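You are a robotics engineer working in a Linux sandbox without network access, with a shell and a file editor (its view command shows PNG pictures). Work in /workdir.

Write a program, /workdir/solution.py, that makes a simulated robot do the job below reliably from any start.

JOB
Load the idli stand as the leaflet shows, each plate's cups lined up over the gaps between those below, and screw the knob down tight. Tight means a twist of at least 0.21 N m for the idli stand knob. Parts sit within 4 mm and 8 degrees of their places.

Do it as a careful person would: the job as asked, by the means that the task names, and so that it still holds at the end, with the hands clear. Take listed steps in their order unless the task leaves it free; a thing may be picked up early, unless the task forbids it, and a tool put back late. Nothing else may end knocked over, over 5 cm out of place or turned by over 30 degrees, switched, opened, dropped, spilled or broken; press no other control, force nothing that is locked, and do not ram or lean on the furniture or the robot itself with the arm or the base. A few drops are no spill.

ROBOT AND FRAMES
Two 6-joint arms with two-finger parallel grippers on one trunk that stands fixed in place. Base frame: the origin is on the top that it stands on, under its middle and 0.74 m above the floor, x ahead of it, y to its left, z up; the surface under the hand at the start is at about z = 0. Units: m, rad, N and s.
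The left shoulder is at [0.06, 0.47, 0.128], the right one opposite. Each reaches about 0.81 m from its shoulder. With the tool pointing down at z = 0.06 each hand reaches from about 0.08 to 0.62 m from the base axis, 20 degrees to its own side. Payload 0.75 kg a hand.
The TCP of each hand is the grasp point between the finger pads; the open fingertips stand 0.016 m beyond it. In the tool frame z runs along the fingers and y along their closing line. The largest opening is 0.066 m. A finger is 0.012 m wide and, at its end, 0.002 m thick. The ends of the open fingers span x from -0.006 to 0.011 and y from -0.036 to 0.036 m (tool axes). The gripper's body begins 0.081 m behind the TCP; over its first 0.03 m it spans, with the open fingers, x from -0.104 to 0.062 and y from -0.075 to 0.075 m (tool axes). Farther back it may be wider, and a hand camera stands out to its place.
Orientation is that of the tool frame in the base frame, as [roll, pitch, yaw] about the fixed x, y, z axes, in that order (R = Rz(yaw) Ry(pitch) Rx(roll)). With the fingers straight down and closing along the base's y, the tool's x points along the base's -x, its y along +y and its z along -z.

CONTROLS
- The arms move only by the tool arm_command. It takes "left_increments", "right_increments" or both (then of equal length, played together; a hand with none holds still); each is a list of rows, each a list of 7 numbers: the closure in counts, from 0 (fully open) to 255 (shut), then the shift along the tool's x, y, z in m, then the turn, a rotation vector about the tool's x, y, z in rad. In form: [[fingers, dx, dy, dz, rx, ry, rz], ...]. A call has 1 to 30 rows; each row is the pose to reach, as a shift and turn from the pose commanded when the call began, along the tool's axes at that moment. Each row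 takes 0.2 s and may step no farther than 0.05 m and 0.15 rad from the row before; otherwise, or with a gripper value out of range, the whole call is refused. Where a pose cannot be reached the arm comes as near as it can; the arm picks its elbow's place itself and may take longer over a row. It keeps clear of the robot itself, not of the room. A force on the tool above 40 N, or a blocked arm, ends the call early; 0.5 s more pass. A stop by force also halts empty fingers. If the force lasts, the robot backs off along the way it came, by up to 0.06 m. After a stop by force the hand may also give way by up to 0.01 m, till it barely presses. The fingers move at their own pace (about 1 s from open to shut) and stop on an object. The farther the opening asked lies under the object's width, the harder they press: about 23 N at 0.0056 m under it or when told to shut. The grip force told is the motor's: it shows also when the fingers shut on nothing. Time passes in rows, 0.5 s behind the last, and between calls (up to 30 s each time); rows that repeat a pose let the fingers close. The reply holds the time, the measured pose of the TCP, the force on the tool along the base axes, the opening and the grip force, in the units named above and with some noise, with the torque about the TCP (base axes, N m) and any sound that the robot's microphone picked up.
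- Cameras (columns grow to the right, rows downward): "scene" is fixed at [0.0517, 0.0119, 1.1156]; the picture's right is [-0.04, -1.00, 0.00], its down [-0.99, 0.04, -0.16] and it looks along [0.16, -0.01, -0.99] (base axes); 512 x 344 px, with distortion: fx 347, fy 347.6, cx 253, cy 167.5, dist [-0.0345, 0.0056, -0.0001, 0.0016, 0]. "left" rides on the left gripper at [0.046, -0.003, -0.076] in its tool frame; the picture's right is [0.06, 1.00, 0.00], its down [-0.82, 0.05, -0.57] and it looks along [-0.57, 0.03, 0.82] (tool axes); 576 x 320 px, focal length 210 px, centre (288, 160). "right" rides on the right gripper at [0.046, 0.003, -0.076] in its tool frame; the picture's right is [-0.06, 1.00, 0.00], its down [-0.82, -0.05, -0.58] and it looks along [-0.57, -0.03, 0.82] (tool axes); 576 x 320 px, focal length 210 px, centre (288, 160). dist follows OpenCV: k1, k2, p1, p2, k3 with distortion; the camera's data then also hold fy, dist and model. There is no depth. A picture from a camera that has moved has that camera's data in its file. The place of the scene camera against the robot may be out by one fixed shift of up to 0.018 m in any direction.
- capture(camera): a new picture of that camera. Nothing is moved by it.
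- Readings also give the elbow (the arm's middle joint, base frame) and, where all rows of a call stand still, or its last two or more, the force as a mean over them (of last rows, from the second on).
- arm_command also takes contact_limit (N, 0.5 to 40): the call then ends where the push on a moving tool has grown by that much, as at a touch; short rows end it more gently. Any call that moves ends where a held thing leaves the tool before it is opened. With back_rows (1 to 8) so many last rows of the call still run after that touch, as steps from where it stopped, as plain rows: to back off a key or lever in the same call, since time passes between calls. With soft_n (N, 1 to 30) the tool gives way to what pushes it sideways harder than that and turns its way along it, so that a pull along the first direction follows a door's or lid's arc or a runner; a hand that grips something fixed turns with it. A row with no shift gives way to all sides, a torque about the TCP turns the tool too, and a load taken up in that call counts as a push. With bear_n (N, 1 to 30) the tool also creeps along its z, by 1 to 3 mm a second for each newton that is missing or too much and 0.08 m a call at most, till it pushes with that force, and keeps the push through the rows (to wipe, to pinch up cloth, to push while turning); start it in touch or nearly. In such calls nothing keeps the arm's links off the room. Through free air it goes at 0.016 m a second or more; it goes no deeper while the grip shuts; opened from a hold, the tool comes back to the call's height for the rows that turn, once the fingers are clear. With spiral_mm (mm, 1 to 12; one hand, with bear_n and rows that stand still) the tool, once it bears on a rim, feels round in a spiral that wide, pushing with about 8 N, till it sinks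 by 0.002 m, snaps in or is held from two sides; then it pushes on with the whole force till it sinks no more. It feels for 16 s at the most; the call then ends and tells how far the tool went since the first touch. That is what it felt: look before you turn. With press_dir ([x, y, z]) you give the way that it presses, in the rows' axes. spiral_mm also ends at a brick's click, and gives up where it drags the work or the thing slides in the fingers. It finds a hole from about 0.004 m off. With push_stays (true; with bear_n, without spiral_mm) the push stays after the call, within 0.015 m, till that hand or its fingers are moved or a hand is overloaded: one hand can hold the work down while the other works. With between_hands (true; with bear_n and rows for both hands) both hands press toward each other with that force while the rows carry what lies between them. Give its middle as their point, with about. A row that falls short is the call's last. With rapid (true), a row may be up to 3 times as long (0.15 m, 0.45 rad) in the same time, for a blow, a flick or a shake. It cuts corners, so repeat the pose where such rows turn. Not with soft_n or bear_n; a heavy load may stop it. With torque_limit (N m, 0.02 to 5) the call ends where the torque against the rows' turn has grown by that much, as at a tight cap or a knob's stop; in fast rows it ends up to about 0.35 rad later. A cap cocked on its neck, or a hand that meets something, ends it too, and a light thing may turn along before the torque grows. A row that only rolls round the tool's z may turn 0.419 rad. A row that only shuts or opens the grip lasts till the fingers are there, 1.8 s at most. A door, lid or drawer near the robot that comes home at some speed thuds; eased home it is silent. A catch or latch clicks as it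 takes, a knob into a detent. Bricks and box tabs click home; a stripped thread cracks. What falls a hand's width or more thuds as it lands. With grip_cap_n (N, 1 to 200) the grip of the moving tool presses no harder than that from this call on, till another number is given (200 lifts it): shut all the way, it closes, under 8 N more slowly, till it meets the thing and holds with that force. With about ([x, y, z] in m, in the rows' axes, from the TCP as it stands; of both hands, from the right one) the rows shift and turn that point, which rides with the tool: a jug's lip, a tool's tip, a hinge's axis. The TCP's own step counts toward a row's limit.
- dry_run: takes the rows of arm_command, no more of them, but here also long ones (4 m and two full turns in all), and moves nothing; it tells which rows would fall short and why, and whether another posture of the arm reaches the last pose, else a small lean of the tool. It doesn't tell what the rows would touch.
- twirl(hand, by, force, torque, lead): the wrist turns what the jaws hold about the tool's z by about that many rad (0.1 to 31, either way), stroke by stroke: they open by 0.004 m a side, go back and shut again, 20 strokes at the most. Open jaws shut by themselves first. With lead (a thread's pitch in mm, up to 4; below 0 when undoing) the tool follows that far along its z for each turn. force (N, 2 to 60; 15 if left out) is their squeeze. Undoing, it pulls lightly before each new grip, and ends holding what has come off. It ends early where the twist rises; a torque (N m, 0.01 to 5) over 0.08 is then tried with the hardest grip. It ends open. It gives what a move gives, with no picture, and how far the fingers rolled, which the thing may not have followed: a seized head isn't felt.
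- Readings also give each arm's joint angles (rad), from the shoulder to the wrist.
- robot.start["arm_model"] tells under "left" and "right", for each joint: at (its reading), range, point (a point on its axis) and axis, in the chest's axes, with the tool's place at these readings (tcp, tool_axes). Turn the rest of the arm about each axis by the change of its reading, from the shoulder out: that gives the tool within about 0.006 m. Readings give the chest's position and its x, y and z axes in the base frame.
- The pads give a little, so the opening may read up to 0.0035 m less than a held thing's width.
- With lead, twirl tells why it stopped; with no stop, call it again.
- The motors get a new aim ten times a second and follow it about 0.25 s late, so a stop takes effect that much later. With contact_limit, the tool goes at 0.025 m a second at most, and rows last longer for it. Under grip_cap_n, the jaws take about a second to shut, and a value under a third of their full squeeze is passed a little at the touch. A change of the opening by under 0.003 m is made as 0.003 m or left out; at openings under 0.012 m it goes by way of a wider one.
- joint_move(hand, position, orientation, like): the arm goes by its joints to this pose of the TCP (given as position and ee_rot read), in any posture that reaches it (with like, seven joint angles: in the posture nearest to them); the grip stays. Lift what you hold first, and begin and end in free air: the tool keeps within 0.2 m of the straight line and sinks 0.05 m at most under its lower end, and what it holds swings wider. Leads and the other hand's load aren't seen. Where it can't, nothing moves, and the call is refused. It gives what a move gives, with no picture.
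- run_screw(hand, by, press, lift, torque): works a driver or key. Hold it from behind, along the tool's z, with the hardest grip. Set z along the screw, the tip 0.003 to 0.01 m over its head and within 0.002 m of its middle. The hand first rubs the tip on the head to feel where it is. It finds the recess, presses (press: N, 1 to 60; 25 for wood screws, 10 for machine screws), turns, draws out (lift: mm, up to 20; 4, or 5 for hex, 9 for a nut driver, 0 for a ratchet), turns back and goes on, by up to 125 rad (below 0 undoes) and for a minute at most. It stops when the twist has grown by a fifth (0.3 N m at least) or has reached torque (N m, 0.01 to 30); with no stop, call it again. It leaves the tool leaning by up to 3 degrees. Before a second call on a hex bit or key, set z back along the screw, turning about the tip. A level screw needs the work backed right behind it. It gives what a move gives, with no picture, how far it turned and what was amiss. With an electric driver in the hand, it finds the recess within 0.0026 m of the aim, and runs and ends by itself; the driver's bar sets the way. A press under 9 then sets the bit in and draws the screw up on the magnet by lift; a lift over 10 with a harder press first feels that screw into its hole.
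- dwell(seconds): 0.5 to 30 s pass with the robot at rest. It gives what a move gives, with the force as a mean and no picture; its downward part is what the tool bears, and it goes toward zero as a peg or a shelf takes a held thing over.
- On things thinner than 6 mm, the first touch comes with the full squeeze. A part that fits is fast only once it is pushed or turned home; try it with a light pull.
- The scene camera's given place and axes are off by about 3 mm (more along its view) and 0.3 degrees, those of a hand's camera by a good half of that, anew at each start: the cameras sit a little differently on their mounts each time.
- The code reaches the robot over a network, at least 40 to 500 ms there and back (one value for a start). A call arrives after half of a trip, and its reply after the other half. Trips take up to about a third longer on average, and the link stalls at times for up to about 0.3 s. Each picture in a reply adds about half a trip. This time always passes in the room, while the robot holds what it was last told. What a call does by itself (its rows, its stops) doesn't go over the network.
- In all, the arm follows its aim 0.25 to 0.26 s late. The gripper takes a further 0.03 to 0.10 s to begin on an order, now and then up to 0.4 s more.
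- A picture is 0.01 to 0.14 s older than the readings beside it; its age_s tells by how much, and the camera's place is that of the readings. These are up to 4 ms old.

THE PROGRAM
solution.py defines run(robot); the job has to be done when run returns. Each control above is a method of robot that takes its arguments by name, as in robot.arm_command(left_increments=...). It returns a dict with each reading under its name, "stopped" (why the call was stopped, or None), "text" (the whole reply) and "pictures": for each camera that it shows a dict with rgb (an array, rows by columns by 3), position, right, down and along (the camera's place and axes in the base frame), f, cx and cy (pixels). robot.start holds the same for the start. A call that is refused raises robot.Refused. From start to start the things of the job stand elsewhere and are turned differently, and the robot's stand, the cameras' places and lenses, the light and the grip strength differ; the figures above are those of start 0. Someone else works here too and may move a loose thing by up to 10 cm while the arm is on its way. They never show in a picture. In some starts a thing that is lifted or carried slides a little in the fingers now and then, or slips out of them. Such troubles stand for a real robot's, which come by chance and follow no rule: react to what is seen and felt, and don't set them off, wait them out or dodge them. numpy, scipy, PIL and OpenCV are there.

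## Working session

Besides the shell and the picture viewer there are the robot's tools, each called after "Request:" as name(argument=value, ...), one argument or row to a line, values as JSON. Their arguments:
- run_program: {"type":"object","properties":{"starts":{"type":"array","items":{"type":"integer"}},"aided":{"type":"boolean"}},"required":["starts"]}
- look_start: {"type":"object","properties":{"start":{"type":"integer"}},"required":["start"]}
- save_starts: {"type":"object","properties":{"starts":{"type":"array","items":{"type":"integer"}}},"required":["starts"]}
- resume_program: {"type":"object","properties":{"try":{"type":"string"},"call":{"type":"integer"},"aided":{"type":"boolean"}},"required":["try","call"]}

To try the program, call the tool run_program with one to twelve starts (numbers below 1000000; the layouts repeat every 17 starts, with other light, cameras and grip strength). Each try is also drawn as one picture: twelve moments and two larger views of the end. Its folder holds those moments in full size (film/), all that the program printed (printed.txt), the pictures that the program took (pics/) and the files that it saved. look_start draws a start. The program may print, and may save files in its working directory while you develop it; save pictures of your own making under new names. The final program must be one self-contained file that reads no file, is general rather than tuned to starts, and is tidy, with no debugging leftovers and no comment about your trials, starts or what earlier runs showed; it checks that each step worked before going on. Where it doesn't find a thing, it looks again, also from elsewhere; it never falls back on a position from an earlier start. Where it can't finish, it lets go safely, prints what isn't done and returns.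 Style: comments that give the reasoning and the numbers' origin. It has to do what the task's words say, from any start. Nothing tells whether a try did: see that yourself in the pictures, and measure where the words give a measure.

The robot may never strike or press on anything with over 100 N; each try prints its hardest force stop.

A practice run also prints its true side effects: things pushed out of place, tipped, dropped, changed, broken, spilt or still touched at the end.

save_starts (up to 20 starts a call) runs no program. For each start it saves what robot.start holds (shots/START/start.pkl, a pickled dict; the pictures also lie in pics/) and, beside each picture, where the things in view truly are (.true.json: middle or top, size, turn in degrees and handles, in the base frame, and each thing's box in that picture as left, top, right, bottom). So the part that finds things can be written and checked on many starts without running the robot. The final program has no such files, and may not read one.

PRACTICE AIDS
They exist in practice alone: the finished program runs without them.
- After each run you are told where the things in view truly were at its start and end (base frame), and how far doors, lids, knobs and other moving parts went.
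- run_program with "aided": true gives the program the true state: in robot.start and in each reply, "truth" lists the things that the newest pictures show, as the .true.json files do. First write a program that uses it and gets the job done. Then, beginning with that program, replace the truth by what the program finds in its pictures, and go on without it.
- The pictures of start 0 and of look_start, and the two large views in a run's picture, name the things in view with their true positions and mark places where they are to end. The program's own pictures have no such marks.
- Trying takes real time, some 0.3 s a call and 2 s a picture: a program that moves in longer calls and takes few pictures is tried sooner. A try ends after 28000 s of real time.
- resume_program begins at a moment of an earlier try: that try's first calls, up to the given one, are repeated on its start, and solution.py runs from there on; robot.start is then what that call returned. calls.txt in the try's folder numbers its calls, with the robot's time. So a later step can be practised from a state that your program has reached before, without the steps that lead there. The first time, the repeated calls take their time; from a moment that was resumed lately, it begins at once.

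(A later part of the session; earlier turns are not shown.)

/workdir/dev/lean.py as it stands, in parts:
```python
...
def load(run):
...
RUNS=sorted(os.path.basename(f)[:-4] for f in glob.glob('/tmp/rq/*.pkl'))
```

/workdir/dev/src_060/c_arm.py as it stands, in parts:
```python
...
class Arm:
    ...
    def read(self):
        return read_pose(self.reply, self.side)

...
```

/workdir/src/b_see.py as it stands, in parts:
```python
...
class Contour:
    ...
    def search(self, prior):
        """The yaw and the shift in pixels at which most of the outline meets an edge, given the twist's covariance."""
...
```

```bash
cd /workdir; sed -n 1,330p src/g_job*
```

```text
# ------------------------------------------------------------------ the job
class Job(Scene):
    FAIR, NARROW = 0.5, 0.3     # grades of merit
    # Farther than this from the shoulder, an upright hand over the rod has the arm nearly straight.
    KNOB_REACH = 0.505
    # Offsets tried if a bore misses the rod. The chamfers take up 2.3 mm, so these leave no gap. Their x is toward
    # the shoulder, which comes first: a soft arm that bears on the rod's tip gives way outward.
    SEARCH = np.vstack([np.zeros(3), 2.5 * MM * unit(np.array([0, 60, -60, 180, 120, -120]) * DEG),
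                        5 * MM * unit(np.arange(10) * 36 * DEG)])
    ROLL = 2.4     # the knob is turned between this and its negative; the wrist's stops are at 3.05
    # The stand alone slips round at under 0.2 N m. This push adds half as much again, and the pads still hold it.
    PRESS = 7.0
    # 0.21 N m is asked for. The fingers and the stand give way at about 0.33.
    TWIST, LEAST_TWIST, WRIST_FRICTION = 0.26, 0.24, 0.035
    HOVER = 0.045     # so high, the fingers clear all that lies on the table
    BERTH = 0.07      # so far from the plates' rims, a part leaves room for half the hand's width
    PATIENCE = 20     # steps for one part, of which a mishap takes two

    def __init__(self, robot):
        super().__init__(robot)
        self.checked = 0         # so many parts have been seen on their seats
        self.tight = False
        self.bearing = False     # whether the knob has been felt to bear on the collar
        self.barred = []         # tool poses at which taking or leaving a thing has failed

    # ---- choosing
    def gap_yaw(self, level):
        """The yaw that puts a plate's cups over the gaps below. The lowest plate is set square to the robot."""
        return self.world.yaw(self.stack[level - 2]) + QUARTER / 2 if level > 1 else 0.0

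    def best_seat(self, arm, level, grip):
        """Merit and pose of the best way to hold a part on its seat, given its pose in the tool frame."""
        kind = ORDER[level]
        yaws = self.gap_yaw(level) + np.arange(4) * QUARTER if kind == "plate" else ALL_ROUND
        poses = [upright(self.rod + UP * SEATS[level], yaw) for yaw in yaws]
        return self.room().best_hold(arm.chain, kind, grip, poses)

    def best_way(self, thing, foot, room, leans=(LEAN,), headings=None, arms=None, level=None):
        """The best way to take a thing that rests on `foot`; with `level`, such that it can go on to that seat."""
        ways = []
        for arm, lean in product(arms or self.arms, leans):
            onward = 1.0 if level is None else None
            for heading in yaw_of(foot) + np.arange(48) * 7.5 * DEG if headings is None else headings:
                tool = grasp(thing.kind, foot[:3, 3], heading, lean, thing.tilt)
                merit = room.merit(arm.chain, tool, thing.kind) - any(alike(tool, other) for other in self.barred)
                if merit > 0:
                    if onward is None or thing.kind == "plate" and level is not None:
                        onward = self.best_seat(arm, level, inverse(tool) @ foot)[0]
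                    merit = 0.9 * min(merit, onward) + 0.1 * min(max(merit, onward), 2 * min(merit, onward))
                    # A plate's hub is narrowest 22.5 degrees from the cups. Held otherwise, it may turn in the fingers.
                    if thing.kind == "plate" and abs(wrap(heading - yaw_of(foot) - 22.5 * DEG, 45 * DEG)) > DEG:
                        merit *= 0.6
                ways.append(Way(merit, arm, heading, lean))
        return max(ways, key=lambda way: way.merit)

    def way_to_right(self, thing, foot, room):
        """The best way to take a toppled part such that leaning the hand over will right it, and the yaw to give it."""
        swing, options = thing.tilt - next_tilt(thing.tilt), []
        # Any yaw will do for a knob that is upside down, and either end of a spacer.
        for yaw in yaw_of(foot) + ALL_ROUND[::1 if thing.tilt == np.pi else 12 if thing.kind == "spacer" else 24]:
            for heading, lean in ((yaw, MIDDLE_LEAN - swing / 2), (yaw + np.pi, MIDDLE_LEAN + swing / 2)):
                options.append((self.best_way(thing, foot, room, [lean], [heading]), yaw))
        return max(options, key=lambda option: option[0].merit)

    def turns(self):
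        """The loose parts with their levels, in order. Those nearest to the stand go first, while there is room."""
        waiting = {kind: self.loose(kind) for kind in ORDER}
        return [(waiting[kind].pop(0), level) for level, kind in enumerate(ORDER)
                if level >= len(self.stack) and waiting[kind]]

    def way_to_seat(self, thing, level, foot=None):
        """The best way to take an upright part when its turn has come."""
        gone = [other for other, its_level in self.turns() if its_level < level or other.index == thing.index]
        room = self.room(level, gone)
        foot = self.world.foot(thing) if foot is None else foot
        return self.best_way(thing, foot, room, [LEAN * (thing.kind != "knob")], level=level)

    def free_spot(self, thing, level, arm, grip, tilt, least=0.1):
        """The nearest foot on which a hand with this grip can leave the thing so tilted, and take it on from there.

        If there is none of fair merit, one above `least` will do.
        """
        room, left, rest = self.room(len(self.stack), [thing]), copy.copy(thing), resting(thing.kind, tilt)
        left.tilt = tilt
        spots = np.array([[x, y, 0] for x in np.arange(0.09, 0.43, 0.03) for y in np.arange(-0.36, 0.37, 0.03)])
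        spots = spots[(room.free_radius(spots) > RADIUS[thing.kind] + 0.025)
                      & (np.linalg.norm(spots - self.rod, axis=1) > 0.19)]
        cost = np.linalg.norm(spots - self.world.place(thing), axis=1)
        if not self.surveyed:     # after a mishap the stand may be up to 10 cm from where it was
            cost += 3 * np.maximum(0.29 - np.linalg.norm(spots - self.rod, axis=1), 0)
        for tool in self.barred:
            cost += np.linalg.norm((spots - tool[:3, 3])[:, :2], axis=1) < 0.06
        best = None
        for spot in spots[np.argsort(cost)]:
            feet = [upright(spot, yaw) for yaw in ALL_ROUND]
            feet = [foot for foot in feet if not tilt or self.way_to_right(left, foot, room)[0].merit > self.FAIR]
            merit, foot = room.best_hold(arm.chain, thing.kind, grip @ inverse(rest), feet)
            if merit > least and not tilt:
                merit = min(merit, self.way_to_seat(left, level, foot).merit)
            if merit > self.FAIR:
                return foot
            if merit > least:
                best, least = foot, merit
        return best

    def knob_reach(self, places):
        return np.min([np.linalg.norm((places - arm.chain.shoulder)[..., :2], axis=-1) for arm in self.arms], axis=0)

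    def spot_for_stand(self):
        """Where the stand had best be to reach the knob and all parts: within 36 mm of its place, if that will do."""
        shifts = np.arange(0, 0.14, 4 * MM)[:, None, None] * unit(np.arange(36) * 10 * DEG)
        spots = self.rod + shifts.reshape(-1, 3)
        moved, reach = np.linalg.norm(spots - self.rod, axis=1), self.knob_reach(spots) - self.KNOB_REACH
        cost = np.maximum(reach, 0) + 10 * np.maximum(reach - 0.018, 0) + 0.1 * moved + 2 * np.maximum(moved - 0.036, 0)
        blocked = self.room().free_radius(spots) < RADIUS["plate" if self.plates() else "stand"] + 8 * MM
        for thing in self.loose():
            # A plate on the stand must not reach far over one on the table, and the hand needs room at a small part.
            apart = np.linalg.norm(spots - self.world.place(thing), axis=1)
            blocked |= apart < 0.16 * (thing.kind == "plate")
            cost += 0.4 * np.maximum(0.11 - apart, 0)
            cost += 5 * thing.hemmed * np.maximum(self.BERTH + RADIUS["plate"] + RADIUS[thing.kind] - apart, 0)
        return spots[np.argmin(cost + (blocked & (moved > 0)))]

    # ---- handling
    def hover(self, thing, way):
        """Brings the open hand over the pose in which it would hold the thing."""
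        tool = grasp(thing.kind, self.world.place(thing) + UP * self.HOVER, way.heading, way.lean, thing.tilt)
        self.hand_over(way.arm)
        way.arm.opening = Arm.FULL_OPENING
        way.arm.move(aloft(tool), polar=True)
        self.watch_stand(way.arm)
        way.arm.move(tool)

    def close_on(self, thing, way):
        world, arm, kind = self.world, way.arm, thing.kind

        def above(rise):
            return grasp(kind, world.place(thing) + UP * rise, way.heading, way.lean, thing.tilt)

        shown = self.marker if thing is self.stand else thing
        self.barred.append(above(0))     # unless it succeeds
        self.hover(thing, way)
        self.confirm(arm, shown)
        arm.opening = GRIP_WIDTH[kind] + PLAY
        arm.settle(above(0.022), 2 * MM, 3 * MM)
        arm.step(above(0.012))
        self.confirm(arm, shown)
        arm.step(above(0.006))
        arm.step(above(0.0025))
        if max(arm.settle(above(0), 1.2 * MM, 1.5 * MM, 6)) > 2.2 * MM:
            raise Mishap(f"the fingers did not get round the {kind}")
        arm.fingers(0.0)
        if not arm.fits(thing):
            raise Mishap(f"the fingers did not close on the {kind}")
        self.barred.pop()

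    def take(self, thing, way):
        self.close_on(thing, way)
        self.astray.add(thing.kind)
        if thing.tilt:     # the pads have squared it up
            self.world.turn_to(thing, way.heading + QUARTER * round((self.world.yaw(thing) - way.heading) / QUARTER))
        way.arm.held, way.arm.grip = thing, inverse(way.arm.camera) @ self.world.pose(thing)

    def lift(self, arm):
        tool = shifted(arm.tool, UP * 0.012)
        arm.step(tool)
        # It must rise clear of the plates on the stand.
        away = (arm.part[:3, 3] - self.rod) * [1, 1, 0]
        need = (RADIUS["plate"] + RADIUS[arm.held.kind] + 0.025) * bool(self.plates())
        tool = shifted(tool, away * max(need / np.linalg.norm(away) - 1, 0) + UP * 0.02)
        arm.move(tool)
        self.check_grip(arm)
        arm.rise()

    def check_grip(self, arm):
        """Makes sure that the part is still held, and finds how it lies in the fingers now."""
        if not arm.fits(arm.held):
            raise Mishap(f"the {arm.held.kind} is no longer in the fingers")
        if arm.held.tilt:
            return     # the fingers hide too much of its silhouette
        view, _ = self.look(arm)
        support, grip = refit(view, arm.held, arm.grip, inverse(arm.camera) @ arm.tool)
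        if support > 0.35:     # a held part shows 0.5 to 0.9 of its outline
            arm.grip = grip
        elif self.surveyed:     # after a mishap it has to be put down, however it lies
            raise Mishap(f"the {arm.held.kind} does not lie as it should in the fingers")

    def check_in_line(self, arm):
        """Checks the grip, and that the held part is over or on the rod: else it would go down beside it."""
        misses = self.marker.misses
        self.check_grip(arm)
        # Beside the rod, a spacer's axis is 13 mm from the rod's; the search takes it 5 mm off at most.
        if self.marker.misses > misses or self.world.apart(self.stand, arm.part[:3, 3]) > 10 * MM:
            arm.held.mounted = False
            raise Mishap(f"the {arm.held.kind} and the rod are not seen in line")

    def let_go(self, arm):
        """Opens the fingers and raises them just over the thing."""
        kind, arm.held = arm.held.kind, None
        arm.fingers(GRIP_WIDTH[kind] + PLAY)
        arm.move(shifted(arm.tool, UP * 0.025))
        arm.fingers(Arm.FULL_OPENING)

    def lower(self, arm, pose):
        """Brings the held thing down to this pose on the table, however it lies in the fingers."""
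        def at(height):
            return arm.holding(shifted(pose, UP * height))

        if arm.held is not self.stand:
            arm.move(aloft(at(0)), polar=True)
            if self.surveyed:
                self.watch_stand(arm)
            arm.move(at(0.03))
            self.check_grip(arm)
            arm.step(at(0.015))
        for height in (8 * MM, 3 * MM):
            arm.step(at(height))
        for _ in range(3):
            # On the way down friction reads as up to 10 N. Well over that, it is the table.
            if arm.push > 15 or arm.settle(at(0), tries=1)[1] < 1.2 * MM:
                break

    def set_down(self, arm, foot):
        thing, rest = arm.held, resting(arm.held.kind, arm.held.tilt)
        self.barred.append(arm.holding(foot @ rest))     # unless it succeeds
        self.lower(arm, foot @ rest)
        self.barred.pop()
        foot = arm.part @ inverse(rest)
        self.world.put(thing, [*foot[:2, 3], 0, yaw_of(foot)], [2 * MM, 2 * MM, 0.1 * MM, 0.05])
        self.let_go(arm)
        if self.surveyed and not thing.tilt:
            self.confirm(arm, thing)
            self.astray.discard(thing.kind)
        arm.rise()

    def relocate(self, thing, level, way, tilt, least=0.1):
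        """Takes a part that way and leaves it so tilted on a free spot. Tells whether there was one."""
        tool = grasp(thing.kind, self.world.place(thing), way.heading, way.lean, thing.tilt)
        foot = self.free_spot(thing, level, way.arm, inverse(tool) @ self.world.pose(thing), tilt, least)
        if foot is not None:
            self.take(thing, way)
            self.lift(way.arm)
            toppled, thing.tilt = bool(thing.tilt), tilt
            self.set_down(way.arm, foot)
            thing.doubtful = toppled     # it may have rolled, or fallen over again
        return foot is not None

    def move_aside(self, thing, level, least, margin=6 * MM):
        """Takes a part as it lies to where the hand will get at it, by a way with more merit than `least`, if any."""
        room, foot = self.room(len(self.stack), [thing]), self.world.foot(thing)
        room.margin = margin
        # The pads go on either side of a toppled part, or on its two ends if it lies level.
        headings = yaw_of(foot) + ALL_ROUND[::6 if thing.tilt == QUARTER else 12] if 0 < thing.tilt < np.pi else None
        leans = [LEAN] if thing.kind == "plate" else [LEAN, 0.0, FAR_LEAN, BACK_LEAN]
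        ways = [self.best_way(thing, foot, room, [lean], headings, [arm]) for arm, lean in product(self.arms, leans)]
        ways.sort(key=lambda way: -way.merit * (1.0 if way.lean == LEAN else 0.6))
        return any(way.merit > least and self.relocate(thing, level, way, thing.tilt, least) for way in ways)

    def stand_up(self, thing, level):
        """Rights a toppled part, or else brings it to where that can be done. Tells whether there was a way."""
        way, yaw = self.way_to_right(thing, self.world.foot(thing), self.room(len(self.stack), [thing]))
        self.world.turn_to(thing, yaw)
        righted = way.merit > 0 and self.relocate(thing, level, way, next_tilt(thing.tilt))
        return righted or self.move_aside(thing, level, 0)

    def note_hemmed(self, thing):
        """Asks for the stand to be drawn away from a part, if it is near. Tells whether that is yet to be tried."""
        if thing.hemmed or self.world.apart(thing, self.rod) > self.BERTH + RADIUS["plate"] + RADIUS[thing.kind]:
            return False
        thing.hemmed = True
        return True

    def make_room(self, thing, level):
        """For a part that no hand gets at: moves a neighbour or the stand away, or else comes closer than usual."""
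        for other, its_level in self.turns():
            gap = self.world.apart(other, self.world.place(thing)) - RADIUS[other.kind] - RADIUS[thing.kind]
            if other is not thing and gap < 0.022 and self.move_aside(other, its_level, 0):
                return
        if not self.note_hemmed(thing) and not self.move_aside(thing, level, 0, margin=0.0):
            raise Mishap(f"the {thing.kind} cannot be reached")

    def examine(self, thing):
        """Looks from close by, and from two sides, how a part lies that may have toppled."""
        world, views, headings, thing.tilt = self.world, [], None, 0.0
        for _ in range(2):
            raised = shifted(world.foot(thing), UP * self.HOVER)
            way = self.best_way(thing, raised, self.room(len(self.stack)), [LEAN], headings)
            if way.merit > 0:
                self.hover(thing, way)
                views.append(self.look(way.arm)[0])
                way.arm.rise()
            headings = way.heading + np.array([-120, -105, -90, -75, 75, 90, 105, 120]) * DEG
        if not views and self.note_hemmed(thing):
            return
        score, thing.tilt, foot = posture(world, views, thing.kind, world.place(thing))
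        world.put(thing, [*foot[:2, 3], 0, yaw_of(foot)], [2 * MM, 2 * MM, 0.1 * MM, 0.07 * (0 < thing.tilt < np.pi)])
        thing.doubtful = False
        if score < -3:     # a half hidden spacer scores 2 or more, the bare table under -10
            world.things.remove(thing)

    def shift_stand(self, spot):
        way = self.best_way(self.stand, frame(self.rod), self.room())
        arm = way.arm
        self.take(self.stand, way)
        arm.step(shifted(arm.tool, UP * 8 * MM))
        self.lower(arm, upright(spot, yaw_of(arm.part)))
        self.stand_moved(arm.part[:3, 3] - self.rod)
        self.let_go(arm)
        self.inspect(arm, self.marker)

    def inspect(self, arm, thing):
        """From a hand that is over the stand: looks, backs off and looks again. The thing must show."""
        seen = self.look(arm)[1]
        arm.rise()
        arm.move(drawn_back(arm.tool, 0.08))
        if thing not in seen + self.look(arm)[1]:
            raise Mishap(f"the {thing.kind} is not seen on the stand")

    def sink(self, arm, poses, slack=1.5 * MM):
        """Goes down through the poses, unless it stalls more than `slack` over one. Tells whether it got there."""
        for pose in poses:
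            left = [np.inf] * 3
            while left[-1] > slack:
                if left[-1] > left[-3] - 0.5 * MM:     # two steps have gained nothing
                    return False
                arm.step(pose)
                left.append((arm.tool - pose)[2, 3])
        return True
```

```bash
cd /workdir; sed -n 330,620p src/g_job*
```

```text
        return True

    def on_rod(self, arm):
        """A function that gives the tool pose for the held part at a height on the rod, turned as it is to end."""
        merit, seat = self.best_seat(arm, len(self.stack), inverse(arm.tool) @ arm.part)
        if merit <= 0:
            raise Mishap(f"the {arm.held.kind} has slid too far in the fingers")
        return lambda height: arm.holding(frame(self.rod + UP * height, seat[:3, :3]))

    def thread(self, arm):
        """Brings the held part's bore onto the rod. Returns `on_rod`'s function, with the offset that did it."""
        kind, centred, aside = arm.held.kind, self.on_rod(arm), self.SEARCH[0]
        over = HEIGHT["stand"] - HUB_FROM * (kind == "plate")     # where the bore meets the rod's tip

        def at(height):
            return shifted(centred(height), aside)

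        arm.move(drawn_back(aloft(at(over + 16 * MM)), 0.11), polar=True)
        self.check_grip(arm)
        self.watch_stand(arm)
        arm.move(aloft(at(over + 16 * MM)))
        arm.step(at(over + 14 * MM))
        for aside in carry(spin(2, np.arctan2(*(arm.chain.shoulder - self.rod)[1::-1])), self.SEARCH):
            self.check_grip(arm)
            # Each miss may swing the part between the pads, till the hand can no longer lean so as to hold it level.
            if ease(arm.chain, at(over)) <= 0:
                raise Mishap(f"the {kind} has slid too far in the fingers")
            arm.step(at(over + 9 * MM))
            arm.step(at(over + 5 * MM))
            self.check_in_line(arm)
            arm.settle(at(over + 3 * MM), along=1.5 * MM)
            depths = (0, 2 * MM, COUNTERBORE - MM) if kind == "knob" else (0, 3 * MM, 7 * MM)
            if self.sink(arm, [at(over - depth) for depth in depths]):
                arm.held.mounted = True
                return at
            arm.move(at(over + 12 * MM))
        raise Mishap(f"the {kind} did not find the rod")

    def seat(self, arm, at):
        """Guides a threaded part down to its seat and leaves it there."""
        thing, level = arm.held, len(self.stack)
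        # At the lowest seat the hand's housing would meet the rod's tip, so that spacer drops the last bit.
        housing = carry(at(SEATS[level]), HOUSING)
        end = SEATS[level] + max(HEIGHT["stand"] - housing[:, 2].min(), 0.5 * MM)
        for _ in range(4):
            heights = np.arange(arm.part[2, 3] - 8 * MM, end + 7 * MM, -14 * MM)
            self.sink(arm, (at(height) for height in (*heights, end + 4 * MM)), 3 * MM)
            # If the hand was stopped, the part may have slid in the fingers and be down already.
            self.check_in_line(arm)
            if arm.part[2, 3] < end + 7 * MM:
                break
        else:
            raise Mishap(f"the {thing.kind} did not go down the rod")
        self.sink(arm, [at(end + 2 * MM), at(end)])     # what is left of that, it slides by itself
        self.stacked(thing, yaw_of(arm.part))
        self.let_go(arm)
        self.inspect(arm, thing)
        self.checked = len(self.stack)

    def stacked(self, thing, yaw):
        height = HEIGHT["stand"] - COUNTERBORE if thing.kind == "knob" else SEATS[len(self.stack)]
        self.world.loosen([self.stand] + self.stack, [1.5 * MM, 1.5 * MM, 0, 0.01])
        self.world.put(thing, [*self.rod[:2], height, yaw], [0.4 * MM, 0.4 * MM, 0.7 * MM, 0.04], self.stand)
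        self.stack.append(thing)
        thing.mounted = True
        self.cover()

    def cover(self):
        """Notes how far up the top part hides the things below it."""
        *below, top = [self.stand] + self.stack
        top.covered = 0.0
        for thing in below:
            thing.covered = self.world.place(top)[2] + HEIGHT[top.kind]

    def check_top(self):
        """After a mishap at the rod: looks whether the last part is on it. If not, it has to be found again."""
        thing = self.stack[-1]
        way = self.best_way(thing, self.world.pose(thing), self.room())
        self.hover(thing, way)
        if not self.shows(way.arm, thing):
            self.stack.pop()
            self.cover()
            self.surveyed = False
        self.checked = len(self.stack)
        way.arm.rise()

    def turn_plate(self):
        """Lifts the top plate just off its seat and puts it back with its cups over the gaps."""
        plate = self.stack.pop()
        way = self.best_way(plate, self.world.pose(plate), self.room(without=[plate]), level=len(self.stack))
        self.stack.append(plate)
        self.take(plate, way)
        self.stack.pop()
        way.arm.step(shifted(way.arm.tool, UP * 5 * MM))
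        self.seat(way.arm, self.on_rod(way.arm))

    def sight_rod(self, arm):
        """Looks at the stand from the posture in which the hand will come with a plate that hides it."""
        self.hand_over(arm)
        heading = np.arctan2(*(self.rod - arm.chain.shoulder)[1::-1])
        arm.move(drawn_back(aloft(grasp("spacer", self.rod, heading, LEAN)), 0.08), polar=True)
        self.confirm(arm, self.marker)

    # ---- the knob
    def try_knob(self, arm, at):
        """Makes sure by a push and a short turn that the held knob is on the rod: else it would fall when let go."""
        bottom = HEIGHT["stand"] - COUNTERBORE
        # One camera tells a held part's height only to 3 mm, so the hand goes on by that much unless it is stopped.
        self.sink(arm, [at(bottom - 3 * MM)])
        arm.press(self.PRESS)
        arm.roll(0.8)
        sunk = bottom - arm.part[2, 3]
        arm.press(-self.PRESS)
        # A knob that has met the rod's tip off centre swings between the pads and lets the hand down by 2 cm.
        # One that rests on its thread rides up in them by 3 mm at most.
        if sunk > 10 * MM:
            arm.held.mounted = False
            raise Mishap("the knob has not gone onto the rod")

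    def follow_stand(self, arm):
        """Turning the knob walks the stand by a millimetre or two. Returns the angle that it has turned clockwise."""
        yaw = self.world.yaw(self.marker)
        self.world.loosen([self.stand] + self.stack, [2 * MM, 2 * MM, 0, 0.05])
        self.world.loosen(self.stack[-1:], [0, 0, 0.5 * MM, 0])
        self.confirm(arm, self.marker)
        return yaw - self.world.yaw(self.marker)

    def stroke(self, arm):
        """Turns the gripped knob as far as the wrist goes or till it resists, and lets go. Returns the twist felt."""
        twists = [0.0, 0.0]
        arm.press(self.PRESS)
        while arm.rolled < self.ROLL - 0.05 and np.mean(twists[-2:]) < self.TWIST:
            # Once the knob bears on the collar, its twist grows by 0.04 N m in a tenth of a radian.
            self.bearing |= min(twists[-2:]) > 0.11
            bearing = self.bearing or twists[-1] > 0.08
            arm.roll(min(0.1 if bearing else 0.4, self.ROLL - arm.rolled))
            twists.append(arm.twist - self.WRIST_FRICTION)
            # More turning is no use once the stand goes round too or the knob works out of the fingers.
            if not arm.fits(self.stack[-1]) or bearing and self.follow_stand(arm) > 2.5 * DEG:
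                break
        arm.press(-self.PRESS)
        arm.fingers(GRIP_WIDTH["knob"] + 1.3 * PLAY)
        self.follow_stand(arm)
        return np.convolve(twists, [0.5, 0.5]).max()     # two readings together, for their noise of 0.02 N m

    def screw_down(self, arm):
        """With the fingers shut on the knob: runs it down stroke by stroke, and tightens it."""
        knob, world, home = self.stack[-1], self.world, self.rod
        for _ in range(16):     # it takes 8 strokes: the pitch is 1.25 mm
            twist = self.stroke(arm)
            seated = world.place(knob)[2] < SEATS[-1] + 2.5 * MM
            if twist > self.LEAST_TWIST:
                break
            # Back by whole eighths of a turn, at which the knob's flats meet the pads again.
            arm.roll(-np.pi / 4 * int((arm.rolled + self.ROLL) / (np.pi / 4)), 0.4)
            self.confirm(arm, knob)
            # A grip that is off centre walks the stand, so it is put off centre toward where the stand was.
            spot = self.rod + np.clip(0.3 * (home - self.rod), -1.2 * MM, 1.2 * MM)
            tool = grasp("knob", spot + UP * world.place(knob)[2], heading_of(arm.tool), 0.0)
            # The last step goes down, so that the joints' friction takes nothing from the push.
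            arm.step(shifted(tool, UP * 3 * MM))
            arm.settle(tool, along=1.5 * MM, tries=4)
            arm.fingers(0.0)
            if not arm.fits(knob):
                raise Mishap("the fingers did not close on the knob")
        else:
            raise Mishap("the knob did not get tight")
        if not seated:
            raise Mishap("the knob binds above the collar")
        self.tight = True
        arm.fingers(Arm.FULL_OPENING)
        arm.rise()

    # ---- the whole
    def advance(self):
        """Does the next thing that needs doing."""
        level, world = len(self.stack), self.world
        if not self.surveyed or any(thing.misses > 2 for thing in self.loose() + [self.marker]):
            return self.survey()
        if self.checked < level:
            return self.check_top()
        if level == len(ORDER):
            way = self.best_way(self.stack[-1], world.pose(self.stack[-1]), self.room(), [0.0])
            self.close_on(self.stack[-1], way)
            return self.screw_down(way.arm)
        if level > 2 and ORDER[level - 1] == "plate":
            # Half the 8 degrees allowed: the rest is for the measurement and the tightening.
            if abs(wrap(world.yaw(self.stack[-1]) - self.gap_yaw(level - 1), QUARTER)) > 4 * DEG:
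                return self.turn_plate()
        if self.knob_reach(self.rod) > self.KNOB_REACH + 0.012 or any(thing.hemmed for thing in self.loose()):
            spot = self.spot_for_stand()
            if np.linalg.norm(spot - self.rod) > 8 * MM:
                return self.shift_stand(spot)
        for thing, its_level in self.turns():
            if thing.doubtful:
                return self.examine(thing)
            if thing.tilt:
                if self.stand_up(thing, its_level):
                    return
            elif thing.kind != "plate":
                merit = self.way_to_seat(thing, its_level).merit
                # A little under fair, or else a part that was just put on a fair spot might be moved again.
                if merit < self.FAIR - 0.1 and self.move_aside(thing, its_level, max(merit + 0.2, 0)):
                    return
        parts = self.loose(ORDER[level])
        if not parts:
            raise Mishap(f"no {ORDER[level]} was found")
        options = [(self.way_to_seat(thing, level), thing) for thing in parts if not thing.tilt]
        options = [(way, thing) for way, thing in options if way.merit > 0]
        if not options:
            return self.make_room(parts[0], level)
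        way, thing = max(options, key=lambda option: min(option[0].merit, self.NARROW))
        arm = way.arm
        if thing.kind == "plate":
            self.sight_rod(arm)
        self.take(thing, way)
        self.lift(arm)
        at = self.thread(arm)
        if thing.kind == "knob":
            self.try_knob(arm, at)
            self.stacked(thing, 0.0)
            arm.held = None
            return self.screw_down(arm)
        self.seat(arm, at)

    def recover(self):
        """Empties the hands without harm and gets them clear, so that everything can be looked for again."""
        self.surveyed = False
        for arm in self.arms:
            thing = arm.held
            if thing and thing.mounted:
                self.stacked(thing, yaw_of(arm.part))
            elif thing and thing is not self.stand and arm.fits(thing):
                arm.rise()
                level = ORDER.index(thing.kind, len(self.stack))
                foot = self.free_spot(thing, level, arm, inverse(arm.tool) @ arm.part, thing.tilt)
                self.set_down(arm, self.world.foot(thing) if foot is None else foot)
            arm.held = None
            arm.fingers(max(arm.opening, min(arm.width + PLAY, Arm.FULL_OPENING)))
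            arm.rise()

    def work(self):
        """Goes on step by step. After a mishap it clears the hands and looks for everything again."""
        steps, shaken = Counter(), False
        while not self.tight and steps[len(self.stack)] < self.PATIENCE:
            steps[len(self.stack)] += 1
            try:
                if shaken:
                    self.recover()
                    shaken = False
                self.advance()
            except Mishap as mishap:
                print(f"Trying again: {mishap}.")
                shaken = True

    def withdraw(self):
        """Leaves the hands empty and clear of the things."""
        for _ in range(3):
            try:
                self.recover()
                return self.hand_over()
            except Mishap as mishap:
                print(f"While withdrawing: {mishap}.")
        print("Not done: the hands could not be brought to rest.")

    def report(self):
        if self.tight:
            print("The stand is loaded and the knob is tight.")
        else:
            left = Counter(ORDER[self.checked:])
            missing = "".join(f"{count} {kind}{'s' * (count > 1)} not on the stand; " for kind, count in left.items())
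            print(f"Not done: {missing}the knob is not screwed tight.")


def run(robot):
    job = Job(robot)
    job.work()
    job.withdraw()
    job.report()
```

```bash
cd /workdir; cat dev/lean.py; echo ------; cat /tmp/l1.py; echo ------; cat dev/x13.py; echo ------; cat dev/wrap.py; echo -----; cat dev/rp2.py; ls /tmp/rq; cat dev/ed.py
```

```text
import sys,pickle,copy,os,glob,time,cv2,numpy as np
cv2.setNumThreads(1); np.set_printoptions(precision=1,suppress=True,linewidth=220)
exec(''.join(open(f).read() for f in sorted(glob.glob('/workdir/src/[a-g]_*.py'))))
def widen(W):
    base=2*len(Chain.SPREAD); n=(len(W.mean)-base)//4
    idx=np.concatenate([np.arange(base)]+[base+6*k+np.arange(4) for k in range(n)]); N=base+6*n
    m=np.zeros(N); m[idx]=W.mean; C=np.zeros((N,N)); C[np.ix_(idx,idx)]=W.cov; W.mean,W.cov=m,C
    for t in W.things: t.index=base+(t.index-base)//4*6
def restore(robot,blob):
    J,Wd,C,T,A,P,S,K=pickle.loads(blob)
    def mk(cls,d): o=cls.__new__(cls); o.__dict__.update(d); return o
    W=mk(World,Wd); W.chains={s:mk(Chain,d) for s,d in C.items()}; W.things=[mk(Thing,{**Thing(d['kind'],0).__dict__,**d}) for d in T]
    job=mk(Job,J); job.world=W; job.arms=[mk(Arm,{**d,'robot':robot,'world':W,'chain':W.chains[d['side']],'held':None if d['held'] is None else W.things[d['held']]}) for d in A]
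    job.parked=[job.arms[k] for k in P]; job.stand=None if S is None else W.things[S]; job.stack=[W.things[k] for k in K]
    return job
def load(run):
    blob,start,calls,n=pickle.load(open(f'/tmp/rq/{run}.pkl','rb'))
    job=restore(None,blob); widen(job.world); views=[]; truth={}
    for a in job.arms: a.held=None
    job.world.things=[t for t in job.world.things if t not in job.loose()]
    for k,(name,kw,o) in enumerate(calls):
        if isinstance(o,str): continue
        if name=='capture':
            s=kw['camera']; arm=job.arms[s=='right']; p=o['pictures'][s]; p={**p,'rgb':cv2.imdecode(p['rgb'],1)}
            v=View(p,arm); v.rgb=p['rgb']; v.n=n+1+k; views.append(v)
        else:
            for a in job.arms: a.reply=o
        if o.get('truth'): T=o['truth']
    return job,views[:26],T
RUNS=sorted(os.path.basename(f)[:-4] for f in glob.glob('/tmp/rq/*.pkl'))
------
exec(open('/workdir/dev/lean.py').read())
for run in RUNS:
    job,views,T=load(run); W=job.world
    P=[t for t in T if 'idli plate' in t['name']]; st=[t for t in T if t['name']=='idli stand'][0]
    t=min([p for p in P if np.hypot(*(np.array(p['centre'])-st['centre'])[:2])>.03],key=lambda p:np.hypot(*(np.array(p['centre'])-st['centre'])[:2]))
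    c=np.array(t['centre'])-np.array(st['centre'])*[1,1,0]+job.rod
    print(run,'level',len(job.stack),'tilt',t['tilt'],'c',c*1e3,'yaw',t['yaw']%90)
    for z in (0,0.015,0.03):
        out=[]
        for v in views[:12]:
            s,y=likeness(W,[v],'plate',z); cam=W.camera(v)[:3,3]; q=cam+(c-cam)*(cam[2]-z-SHEET)/(cam[2]-c[2])
            s[~Chart.within(q,.06)]=0; k=s.argmax(); out.append('%.2f/%.0f/%.0f'%(s.max(),np.linalg.norm((Chart.place(k)-q)[:2])*1e3,y.flat[k]/DEG) if s.max()>.2 else '-')
        print('  z',z,' '.join(out))
print(t)
------


# probe: lets a plate fall near the stand
_thread0=Job.thread
def _thread(job,arm):
    st=arm.robot.start; h=int(abs(sum(st['left_position'])+sum(st['right_position']))*1e4+abs(st['left_ee_rot'][1])*1e5)
    rng=np.random.default_rng(h); level=[1,3,3,5,5,7][rng.integers(6)]; back=rng.uniform(0.02,0.16)
    if len(job.stack)==level and not ST.get('dropped'):
        ST['dropped']=True; at=job.on_rod(arm); over=HEIGHT['stand']-HUB_FROM
        arm.move(drawn_back(aloft(at(over+16*MM)),back),polar=True)
        print('DROP level',level,'back %.3f'%back); L('DROP',level,back)
        try: arm.fingers(0.03)
        except Mishap: pass
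        arm.robot.dwell(seconds=2)
        raise Mishap('dropped by the probe')
    return _thread0(job,arm)
Job.thread=_thread
_survey0=Job.survey
def _survey(job):
    try: _survey0(job)
    finally:
        if ST.get('dropped') and globals().get('QUIT',True):
            state(job); print([ (t['centre'],t['tilt']) for t in ST['truth'] if 'idli plate' in t['name']]); raise SystemExit
Job.survey=_survey
------


# ======================================================================== development wrapper
import pickle, time, traceback, os
np.set_printoptions(precision=2, suppress=True, linewidth=220)
KIND={'idli stand':'stand','plate spacer':'spacer','filled idli plate':'plate','locking collar':'collar','idli stand knob':'knob'}
LOG=open('trace.txt','w'); REC=[]; ST={'n':0,'pic':0,'t':0,'truth':[],'mis':[]}
def L(*a): print(f"[{ST['n']} {ST['t']:.0f}]",*a,file=LOG,flush=True)
class Proxy:
    def __init__(s,r): s.r=r; s.start=r.start; s.Refused=r.Refused; REC.append(('start',{},r.start))
    def __getattr__(s,name):
        def call(**kw):
            ST['n']+=1
            try: out=getattr(s.r,name)(**kw)
            except s.r.Refused as e:
                L('REFUSED',name,e); REC.append((name,kw,str(e))); raise
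            ST['t']=out.get('time',ST['t'])
            if out.get('truth'): ST['truth']=out['truth']
            o=dict(out)
            if o.get('pictures'): o['pictures']={c:{**p,'rgb':cv2.imencode('.png',p['rgb'])[1]} for c,p in o['pictures'].items()}
            REC.append((name,kw,o))
            extra=[l for l in out.get('text','').split('\n') if not l.startswith(('left','right','chest','time','stops so far'))]
            if name!='capture' and any(extra): L('TEXT',name,extra)
            return out
        return call
def hook(cls,name,after=None,before=None):
    f=getattr(cls,name)
    def g(*a,**k):
        if before: before(*a,**k)
        r=f(*a,**k)
        if after: after(r,*a,**k)
        return r
    setattr(cls,name,g)
def F(arm): return np.array(arm.reply[arm.side+'_contact_force'])
def TR(kind,near=None):
    T=[t for t in ST['truth'] if KIND.get(t['name'])==kind]
    if not T: return ''
    t=min(T,key=lambda t:np.linalg.norm(np.array(t['centre'])-near)) if near is not None else T[0]
    return f"<{kind} {t['centre'][:2]} z{t['foot_top_z'][0]} y{t['yaw']} t{t['tilt']}>"
def HT(arm): return TR(arm.held.kind,arm.part[:3,3]+UP*HEIGHT[arm.held.kind]/2) if arm.held else ''
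def _step(r,arm,tool): t=arm.tool; L('  step',arm.side[0],'z %.1f'%(tool[2,3]*1e3),'miss',(t-tool)[:3,3]*1e3,turn_vector(t[:3,:3]@tool[:3,:3].T)/DEG,'F',F(arm),'w %.1f'%(arm.width*1e3),HT(arm))
hook(Arm,'step',_step)
hook(Arm,'move',lambda r,arm,*t,**k: L(' move',arm.side[0],t[-1][:3,3]*1e3,'miss',(arm.tool-t[-1])[:3,3]*1e3,'q',arm.chain.joints(arm.read),HT(arm)))
hook(Arm,'fingers',lambda r,arm,o: L(' fingers',arm.side[0],'%.3f'%o,'w %.1f'%(arm.width*1e3),'f',arm.reply[arm.side+'_finger_force']))
def _roll(ok,arm,angle,*a,**k):
    r=arm.reply; s=arm.side; rod=ST['job'].rod
    T=sorted([t for t in ST['truth'] if np.hypot(t['centre'][0]-rod[0],t['centre'][1]-rod[1])<.03 and t['name']!='plate spacer'],key=lambda t:t['foot_top_z'][0])
    L(' roll %.2f'%angle,ok,(arm.tool[:3,3]*1e3).round(1),F(arm),'T',r[s+'_ft_torque'][2],'w',r[s+'_width'],'q5',r[s+'_joint angles'][-1],'aim %.3f'%arm.chain.joints(arm.aim)[5],' | '.join(f"{KIND[t['name']][:2]} {t['centre'][:2] if t['name']=='idli stand' else t['foot_top_z'][0]} y{t['yaw']:.0f}"+(f" t{t['tilt']}" if t['tilt'] else '') for t in T))
hook(Arm,'roll',_roll)
def overlay(view,rgb,cs,label,sc=1.5):
    im=cv2.resize(rgb[:,:,::-1],None,fx=sc,fy=sc,interpolation=cv2.INTER_CUBIC)
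    for c,col in cs:
        if len(c.rows):
            for u in c.lay(np.zeros(6))[0]: cv2.circle(im,tuple(int(x) for x in np.round(((u+.5)*sc-.5)*8)),5,col,-1,cv2.LINE_AA,3)
    im=np.ascontiguousarray(im[::-1,::-1]); cv2.putText(im,label,(5,18),0,.6,(0,255,255),2); return im
_vi=View.__init__
def _view(s,picture,*a,**k): _vi(s,picture,*a,**k); s.rgb=picture['rgb']; s.n=ST['n']; ST['view']=s
View.__init__=_view
os.makedirs('ov',exist_ok=True)
_obs=World.observe
def obs(W,view,things,**kw):
    job=ST['job']; t0=W.true(view.side,view.read,view.load)[0]; P0=[W.place(t) for t in things]
    seen,miss=_obs(W,view,things,**kw)
    if not hasattr(view,'ov'):
        t1=W.true(view.side,view.read,view.load)[0]; cam=W.camera(view)
        def nm(t):
            c=Contour(view,t,inverse(cam)@W.pose(t))
            if len(c.rows): align([c],np.eye(6)*1e-12)
            d=np.linalg.norm(W.place(t)-P0[things.index(t)])*1e3
            return t.kind[:2]+'*'*t.mounted+'%.0f'%(c.support*100)+('(%.1f)'%d if d>0.7 else '')
        L(' look' if W is job.world else ' watch',view.side[0],'dtool',(t1-t0)[:3,3]*1e3,'seen',' '.join(map(nm,seen)),'missed',' '.join(map(nm,miss)))
        view.ov=[(Contour(view,t,inverse(cam)@W.pose(t)),(0,255,0) if t in seen else (0,0,255)) for t in seen+miss]
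        cv2.imwrite(f'ov/{view.n:04d}.jpg',overlay(view,view.rgb,view.ov,f'{view.n} {view.side} L{len(job.stack)}'))
    return seen,miss
World.observe=obs
_cg=Job.check_grip
def cg(job,arm,*a,**k):
    g0=arm.grip; n0=ST['n']
    try: return _cg(job,arm,*a,**k)
    finally:
        if arm.held and ST['n']>n0:
            view=ST['view']; c=Contour(view,arm.held,arm.grip); d=inverse(g0)@arm.grip
            align([c],np.eye(6)*1e-12); inh=inverse(arm.tool)@arm.camera@arm.grip
            L(' grip',arm.held.kind,'d',d[:3,3]*1e3,turn_vector(d[:3,:3])/DEG,'support %.2f n %d'%(c.support,len(c.rows)),'in tool',inh[:3,3]*1e3,'axis',inh[:3,2],'w %.1f'%(arm.width*1e3),'tilt %.1f'%(np.arccos(min(arm.part[2,2],1))/DEG),HT(arm))
            cv2.imwrite(f'ov/{view.n:04d}.jpg',overlay(view,view.rgb,getattr(view,'ov',[])+[(c,(255,0,255))],f'{view.n} {arm.side} L{len(job.stack)} grip'))
Job.check_grip=cg
def state(job):
    W=job.world
    L('STATE',' | '.join(f"{t.kind}{'*'*(t in job.stack)} {(W.place(t)*1e3).round(1)} {W.yaw(t)/DEG%(360 if t.tilt else 90):.1f}"+(f' T{t.tilt/DEG:.0f}' if t.tilt else '')+'?'*bool(t.doubtful) for t in W.things))
    if ST['truth']: L('TRUTH',' | '.join(f"{KIND[t['name']]} {t['centre'][:2]} {t['foot_top_z'][0]} y{t['yaw']%90} t{t['tilt']}" for t in ST['truth'] if t['name'] in KIND))
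def save(job,tag):
    rs=[a.robot for a in job.arms]
    for a in job.arms: a.robot=None; a.reply={k:v for k,v in a.reply.items() if k!='pictures'}
    pickle.dump(({k:v for k,v in job.__dict__.items() if k not in('world','arms','parked','stand','stack')},
        {k:v for k,v in job.world.__dict__.items() if k not in('chains','things')},{s:c.__dict__ for s,c in job.world.chains.items()},[t.__dict__ for t in job.world.things],
        [{**{k:v for k,v in a.__dict__.items() if k not in('world','chain','held')},'held':job.world.things.index(a.held) if a.held else None} for a in job.arms],
        [job.arms.index(a) for a in job.parked],job.world.things.index(job.stand) if job.stand else None,[job.world.things.index(t) for t in job.stack]),open(f'state_{ST["n"]:04d}_{tag}.pkl','wb'))
    for a,r in zip(job.arms,rs): a.robot=r
def restore(robot,blob):
    J,Wd,C,T,A,P,S,K=pickle.loads(blob)
    def mk(cls,d): o=cls.__new__(cls); o.__dict__.update(d); return o
    W=mk(World,Wd); W.chains={s:mk(Chain,d) for s,d in C.items()}; W.things=[mk(Thing,{**Thing(d['kind'],0).__dict__,**d}) for d in T]
    job=mk(Job,J); job.world=W; job.arms=[mk(Arm,{**d,'robot':robot,'world':W,'chain':W.chains[d['side']],'held':None if d['held'] is None else W.things[d['held']]}) for d in A]
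    job.parked=[job.arms[k] for k in P]; job.stand=None if S is None else W.things[S]; job.stack=[W.things[k] for k in K]; ST['job']=job
    return job
hook(Scene,'__init__',None,lambda job,r: ST.update(job=job))
for n in ('survey','seat','shift_stand','set_down'): hook(Job,n,lambda r,job,*a,**k: state(job),lambda job,*a,n=n,**k: L(n.upper(),len(job.stack),*([a[0]*1e3] if n=='shift_stand' else [a[1][:3,3]*1e3,'yaw %.0f tilt %.0f'%(yaw_of(a[1])/DEG,a[0].held.tilt/DEG)] if n=='set_down' else [])))
hook(Arm,'press',lambda r,arm,n: L(' press',n,'above %.1f'%((arm.part[2,3]-HEIGHT['stand']+COUNTERBORE)*1e3) if arm.held else '',HT(arm)), lambda arm,n: L(' before press',n,'above %.1f'%((arm.part[2,3]-HEIGHT['stand']+COUNTERBORE)*1e3),HT(arm)) if arm.held else None)
hook(Job,'thread',None,lambda job,*a: L('THREAD',len(job.stack)))
hook(Job,'screw_down',lambda r,job,*a,**k: state(job),lambda job,*a: (L('SCREW'),save(job,'screw')))
hook(Job,'advance',None,lambda job,*a: save(job,'advance') if len(job.stack) in(9,) or not job.surveyed and job.stand else None)
hook(Job,'close_on',None,lambda job,thing,way,*a,**k: L('TAKE',len(job.stack),way.arm.side,thing.kind,job.world.place(thing)*1e3,'heading %.0f lean %.0f merit %.2f'%(wrap(way.heading)/DEG,way.lean/DEG,way.merit)))
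hook(Job,'stroke',lambda r,job,arm,*a: L('STROKE twist %.3f knob'%r,job.world.place(job.stack[-1])*1e3,'yaw %.1f'%(job.world.yaw(job.marker)/DEG)))
hook(Job,'examine',lambda r,job,t: L('EXAMINED',t.kind,job.world.place(t)*1e3,'tilt %.0f yaw %.0f'%(t.tilt/DEG,job.world.yaw(t)/DEG),'kept' if t in job.world.things else 'REMOVED',TR(t.kind,job.world.place(t))),lambda job,t: (L('EXAMINE',t.kind,job.world.place(t)*1e3),save(job,'examine')))
for n in ('stand_up','move_aside','make_room'): hook(Job,n,lambda r,job,t,*a,n=n,**k: L(n.upper(),'done',r,TR(t.kind,job.world.place(t)),'cpu %.0f'%time.process_time()),lambda job,t,*a,n=n,**k: (L(n.upper(),t.kind,job.world.place(t)*1e3,'tilt %.0f'%(t.tilt/DEG),'cpu %.0f'%time.process_time()),save(job,n) if n=='stand_up' else None))
_post=posture
def posture(*a):
    r=_post(*a); L('POSTURE score %.1f tilt %.0f views %d'%(r[0],r[1]/DEG,len(a[1]))); return r
hook(Job,'recover',None,lambda job: (L('RECOVER'),state(job),save(job,'recover')))
hook(Mishap,'__init__',lambda r,s,*a: (L('MISHAP',*a),ST['mis'].append(f"{ST['n']}:{a[0][:60]}")))
_run=globals().get('run') or (lambda robot: Job(robot).work())
def run(robot):
    t0=time.time()
    try: _run(Proxy(robot))
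    except SystemExit: pass
    except Exception: L(traceback.format_exc()); print(traceback.format_exc()[-300:])
    L('END real %.0f cpu %.0f'%(time.time()-t0,time.process_time())); pickle.dump(REC,open('rec.pkl','wb'))
    print('calls',ST['n'],'t',ST['t'],'level',len(ST['job'].stack),'tight',ST['job'].tight)
-----
# rp2.py RUN: replays a try with the present src up to the first survey after a dropped plate; dumps the job and that survey's calls
import sys,pickle,copy,os,glob,cv2,numpy as np
cv2.setNumThreads(1)
run=sys.argv[1]; exec(''.join(open(f).read() for f in sorted(glob.glob('/workdir/src/[a-g]_*.py')))); run=sys.argv[1]
R=pickle.load(open(f'/workdir/runs/{run}/rec.pkl','rb'))
fs=sorted(glob.glob(f'/workdir/runs/{run}/state_*_recover.pkl')); f=fs[0] if '282' in run else [f for f in fs if any(n=='dwell' for n,_,_ in R[int(f.split('_')[-2])-1:int(f.split('_')[-2])+1])][0]
n=int(f.split('_')[-2]); end=n+62
os.makedirs('/tmp/rq',exist_ok=True); pickle.dump((open(f,'rb').read(),R[0],R[n+1:end],n),open(f'/tmp/rq/{run}.pkl','wb')); print(run,n,len(R))
060_start282.pkl
061_start292.pkl
061_start293.pkl
061_start294.pkl
061_start295.pkl
061_start296.pkl
061_start297.pkl
061_start298.pkl
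061_start299.pkl
061_start300.pkl
061_start301.pkl
061_start302.pkl
061_start303.pkl
def sub(name,a,b):
    import glob
    path=glob.glob(f'/workdir/src/{name}*')[0]
    s=open(path).read(); assert s.count(a)==1,(path,s.count(a),a); open(path,'w').write(s.replace(a,b))
def between(name,a,b,new):
    import glob
    path=glob.glob(f'/workdir/src/{name}*')[0]
    s=open(path).read(); i=s.index(a); j=s.index(b,i) if b else len(s); open(path,'w').write(s[:i]+new+s[j:])
```

```bash
cd /workdir; cat > /tmp/l2.py <<'EOF'
exec(open('/workdir/dev/lean.py').read())
for run in RUNS:
    job,views,T=load(run); W=job.world
    st=[t for t in T if t['name']=='idli stand'][0]
    on=sorted([p for p in T if 'idli plate' in p['name'] and np.hypot(*(np.array(p['centre'])-st['centre'])[:2])<.03],key=lambda p:p['centre'][2])
    import re
    tr=open(f'/workdir/runs/{run}/trace.txt').read().split('\n')
    k=[i for i,l in enumerate(tr) if 'DROP' in l or 'MISHAP' in l and '282' in run][0]
    before=[l for l in tr[:k] if 'TRUTH' in l][-1]
    b=[s.strip() for s in before.split('TRUTH')[1].split('|')]
    bs=[s for s in b if s.startswith('stand')][0]
    xy=np.array(eval(re.search(r'\[.*\]',bs).group()))
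    bp=[s for s in b if s.startswith('plate') and np.hypot(*(np.array(eval(re.search(r'\[.*\]',s).group()))-xy))<.02]
    print(run,'stand shift',(np.array(st['centre'][:2])-xy)*1e3,'yaw',bs.split()[-2],st['yaw']%90,'t',st['tilt'],'| before',[' '.join(s.split()[-3:]) for s in bp],'| after',[(p['foot_top_z'][0],round(p['yaw']%90,1),p['tilt']) for p in on])
EOF
python /tmp/l2.py
```

```text
060_start282 stand shift [2. 1.] yaw y8.0 8.0 t 0 | before [] | after []
061_start292 stand shift [0. 0.] yaw y0.0 0.0 t 0 | before ['0.017 y1.0 t0', '0.049 y46.0 t0'] | after [(0.017, 1.0, 0), (0.038, 53.0, 7)]
061_start293 stand shift [0. 0.] yaw y7.0 7.0 t 0 | before ['0.017 y89.0 t0', '0.049 y45.0 t0', '0.081 y0.0 t0'] | after [(0.017, 89.0, 0), (0.043, 43.0, 4), (0.075, 0.0, 4)]
061_start294 stand shift [0. 0.] yaw y87.0 87.0 t 0 | before ['0.017 y89.0 t0'] | after [(0.005, 11.0, 7)]
061_start295 stand shift [0. 0.] yaw y78.0 78.0 t 0 | before ['0.049 y45.0 t0', '0.017 y0.0 t0', '0.081 y0.0 t0'] | after [(0.017, 0.0, 0), (0.049, 45.0, 0), (0.081, 77.0, 0)]
061_start296 stand shift [0. 0.] yaw y80.0 80.0 t 0 | before ['0.049 y46.0 t0', '0.017 y1.0 t0'] | after [(0.017, 1.0, 0), (0.037, 46.0, 8)]
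061_start297 stand shift [0. 0.] yaw y89.0 89.0 t 0 | before [] | after []
061_start298 stand shift [0. 0.] yaw y15.0 15.0 t 0 | before ['0.017 y0.0 t0', '0.049 y46.0 t0'] | after [(0.017, 0.0, 0), (0.038, 45.0, 7)]
061_start299 stand shift [0. 0.] yaw y11.0 11.0 t 0 | before ['0.049 y46.0 t0', '0.017 y0.0 t0', '0.081 y1.0 t0'] | after [(0.017, 0.0, 0), (0.049, 45.0, 0), (0.07, 1.0, 8)]
061_start300 stand shift [0. 0.] yaw y2.0 2.0 t 0 | before ['0.017 y0.0 t0'] | after [(0.003, 85.0, 8)]
061_start301 stand shift [0. 0.] yaw y1.0 1.0 t 0 | before [] | after []
061_start302 stand shift [0. 0.] yaw y86.0 86.0 t 0 | before [] | after []
061_start303 stand shift [0. 0.] yaw y6.0 6.0 t 0 | before ['0.017 y0.0 t0'] | after [(0.004, 11.0, 7)]
```

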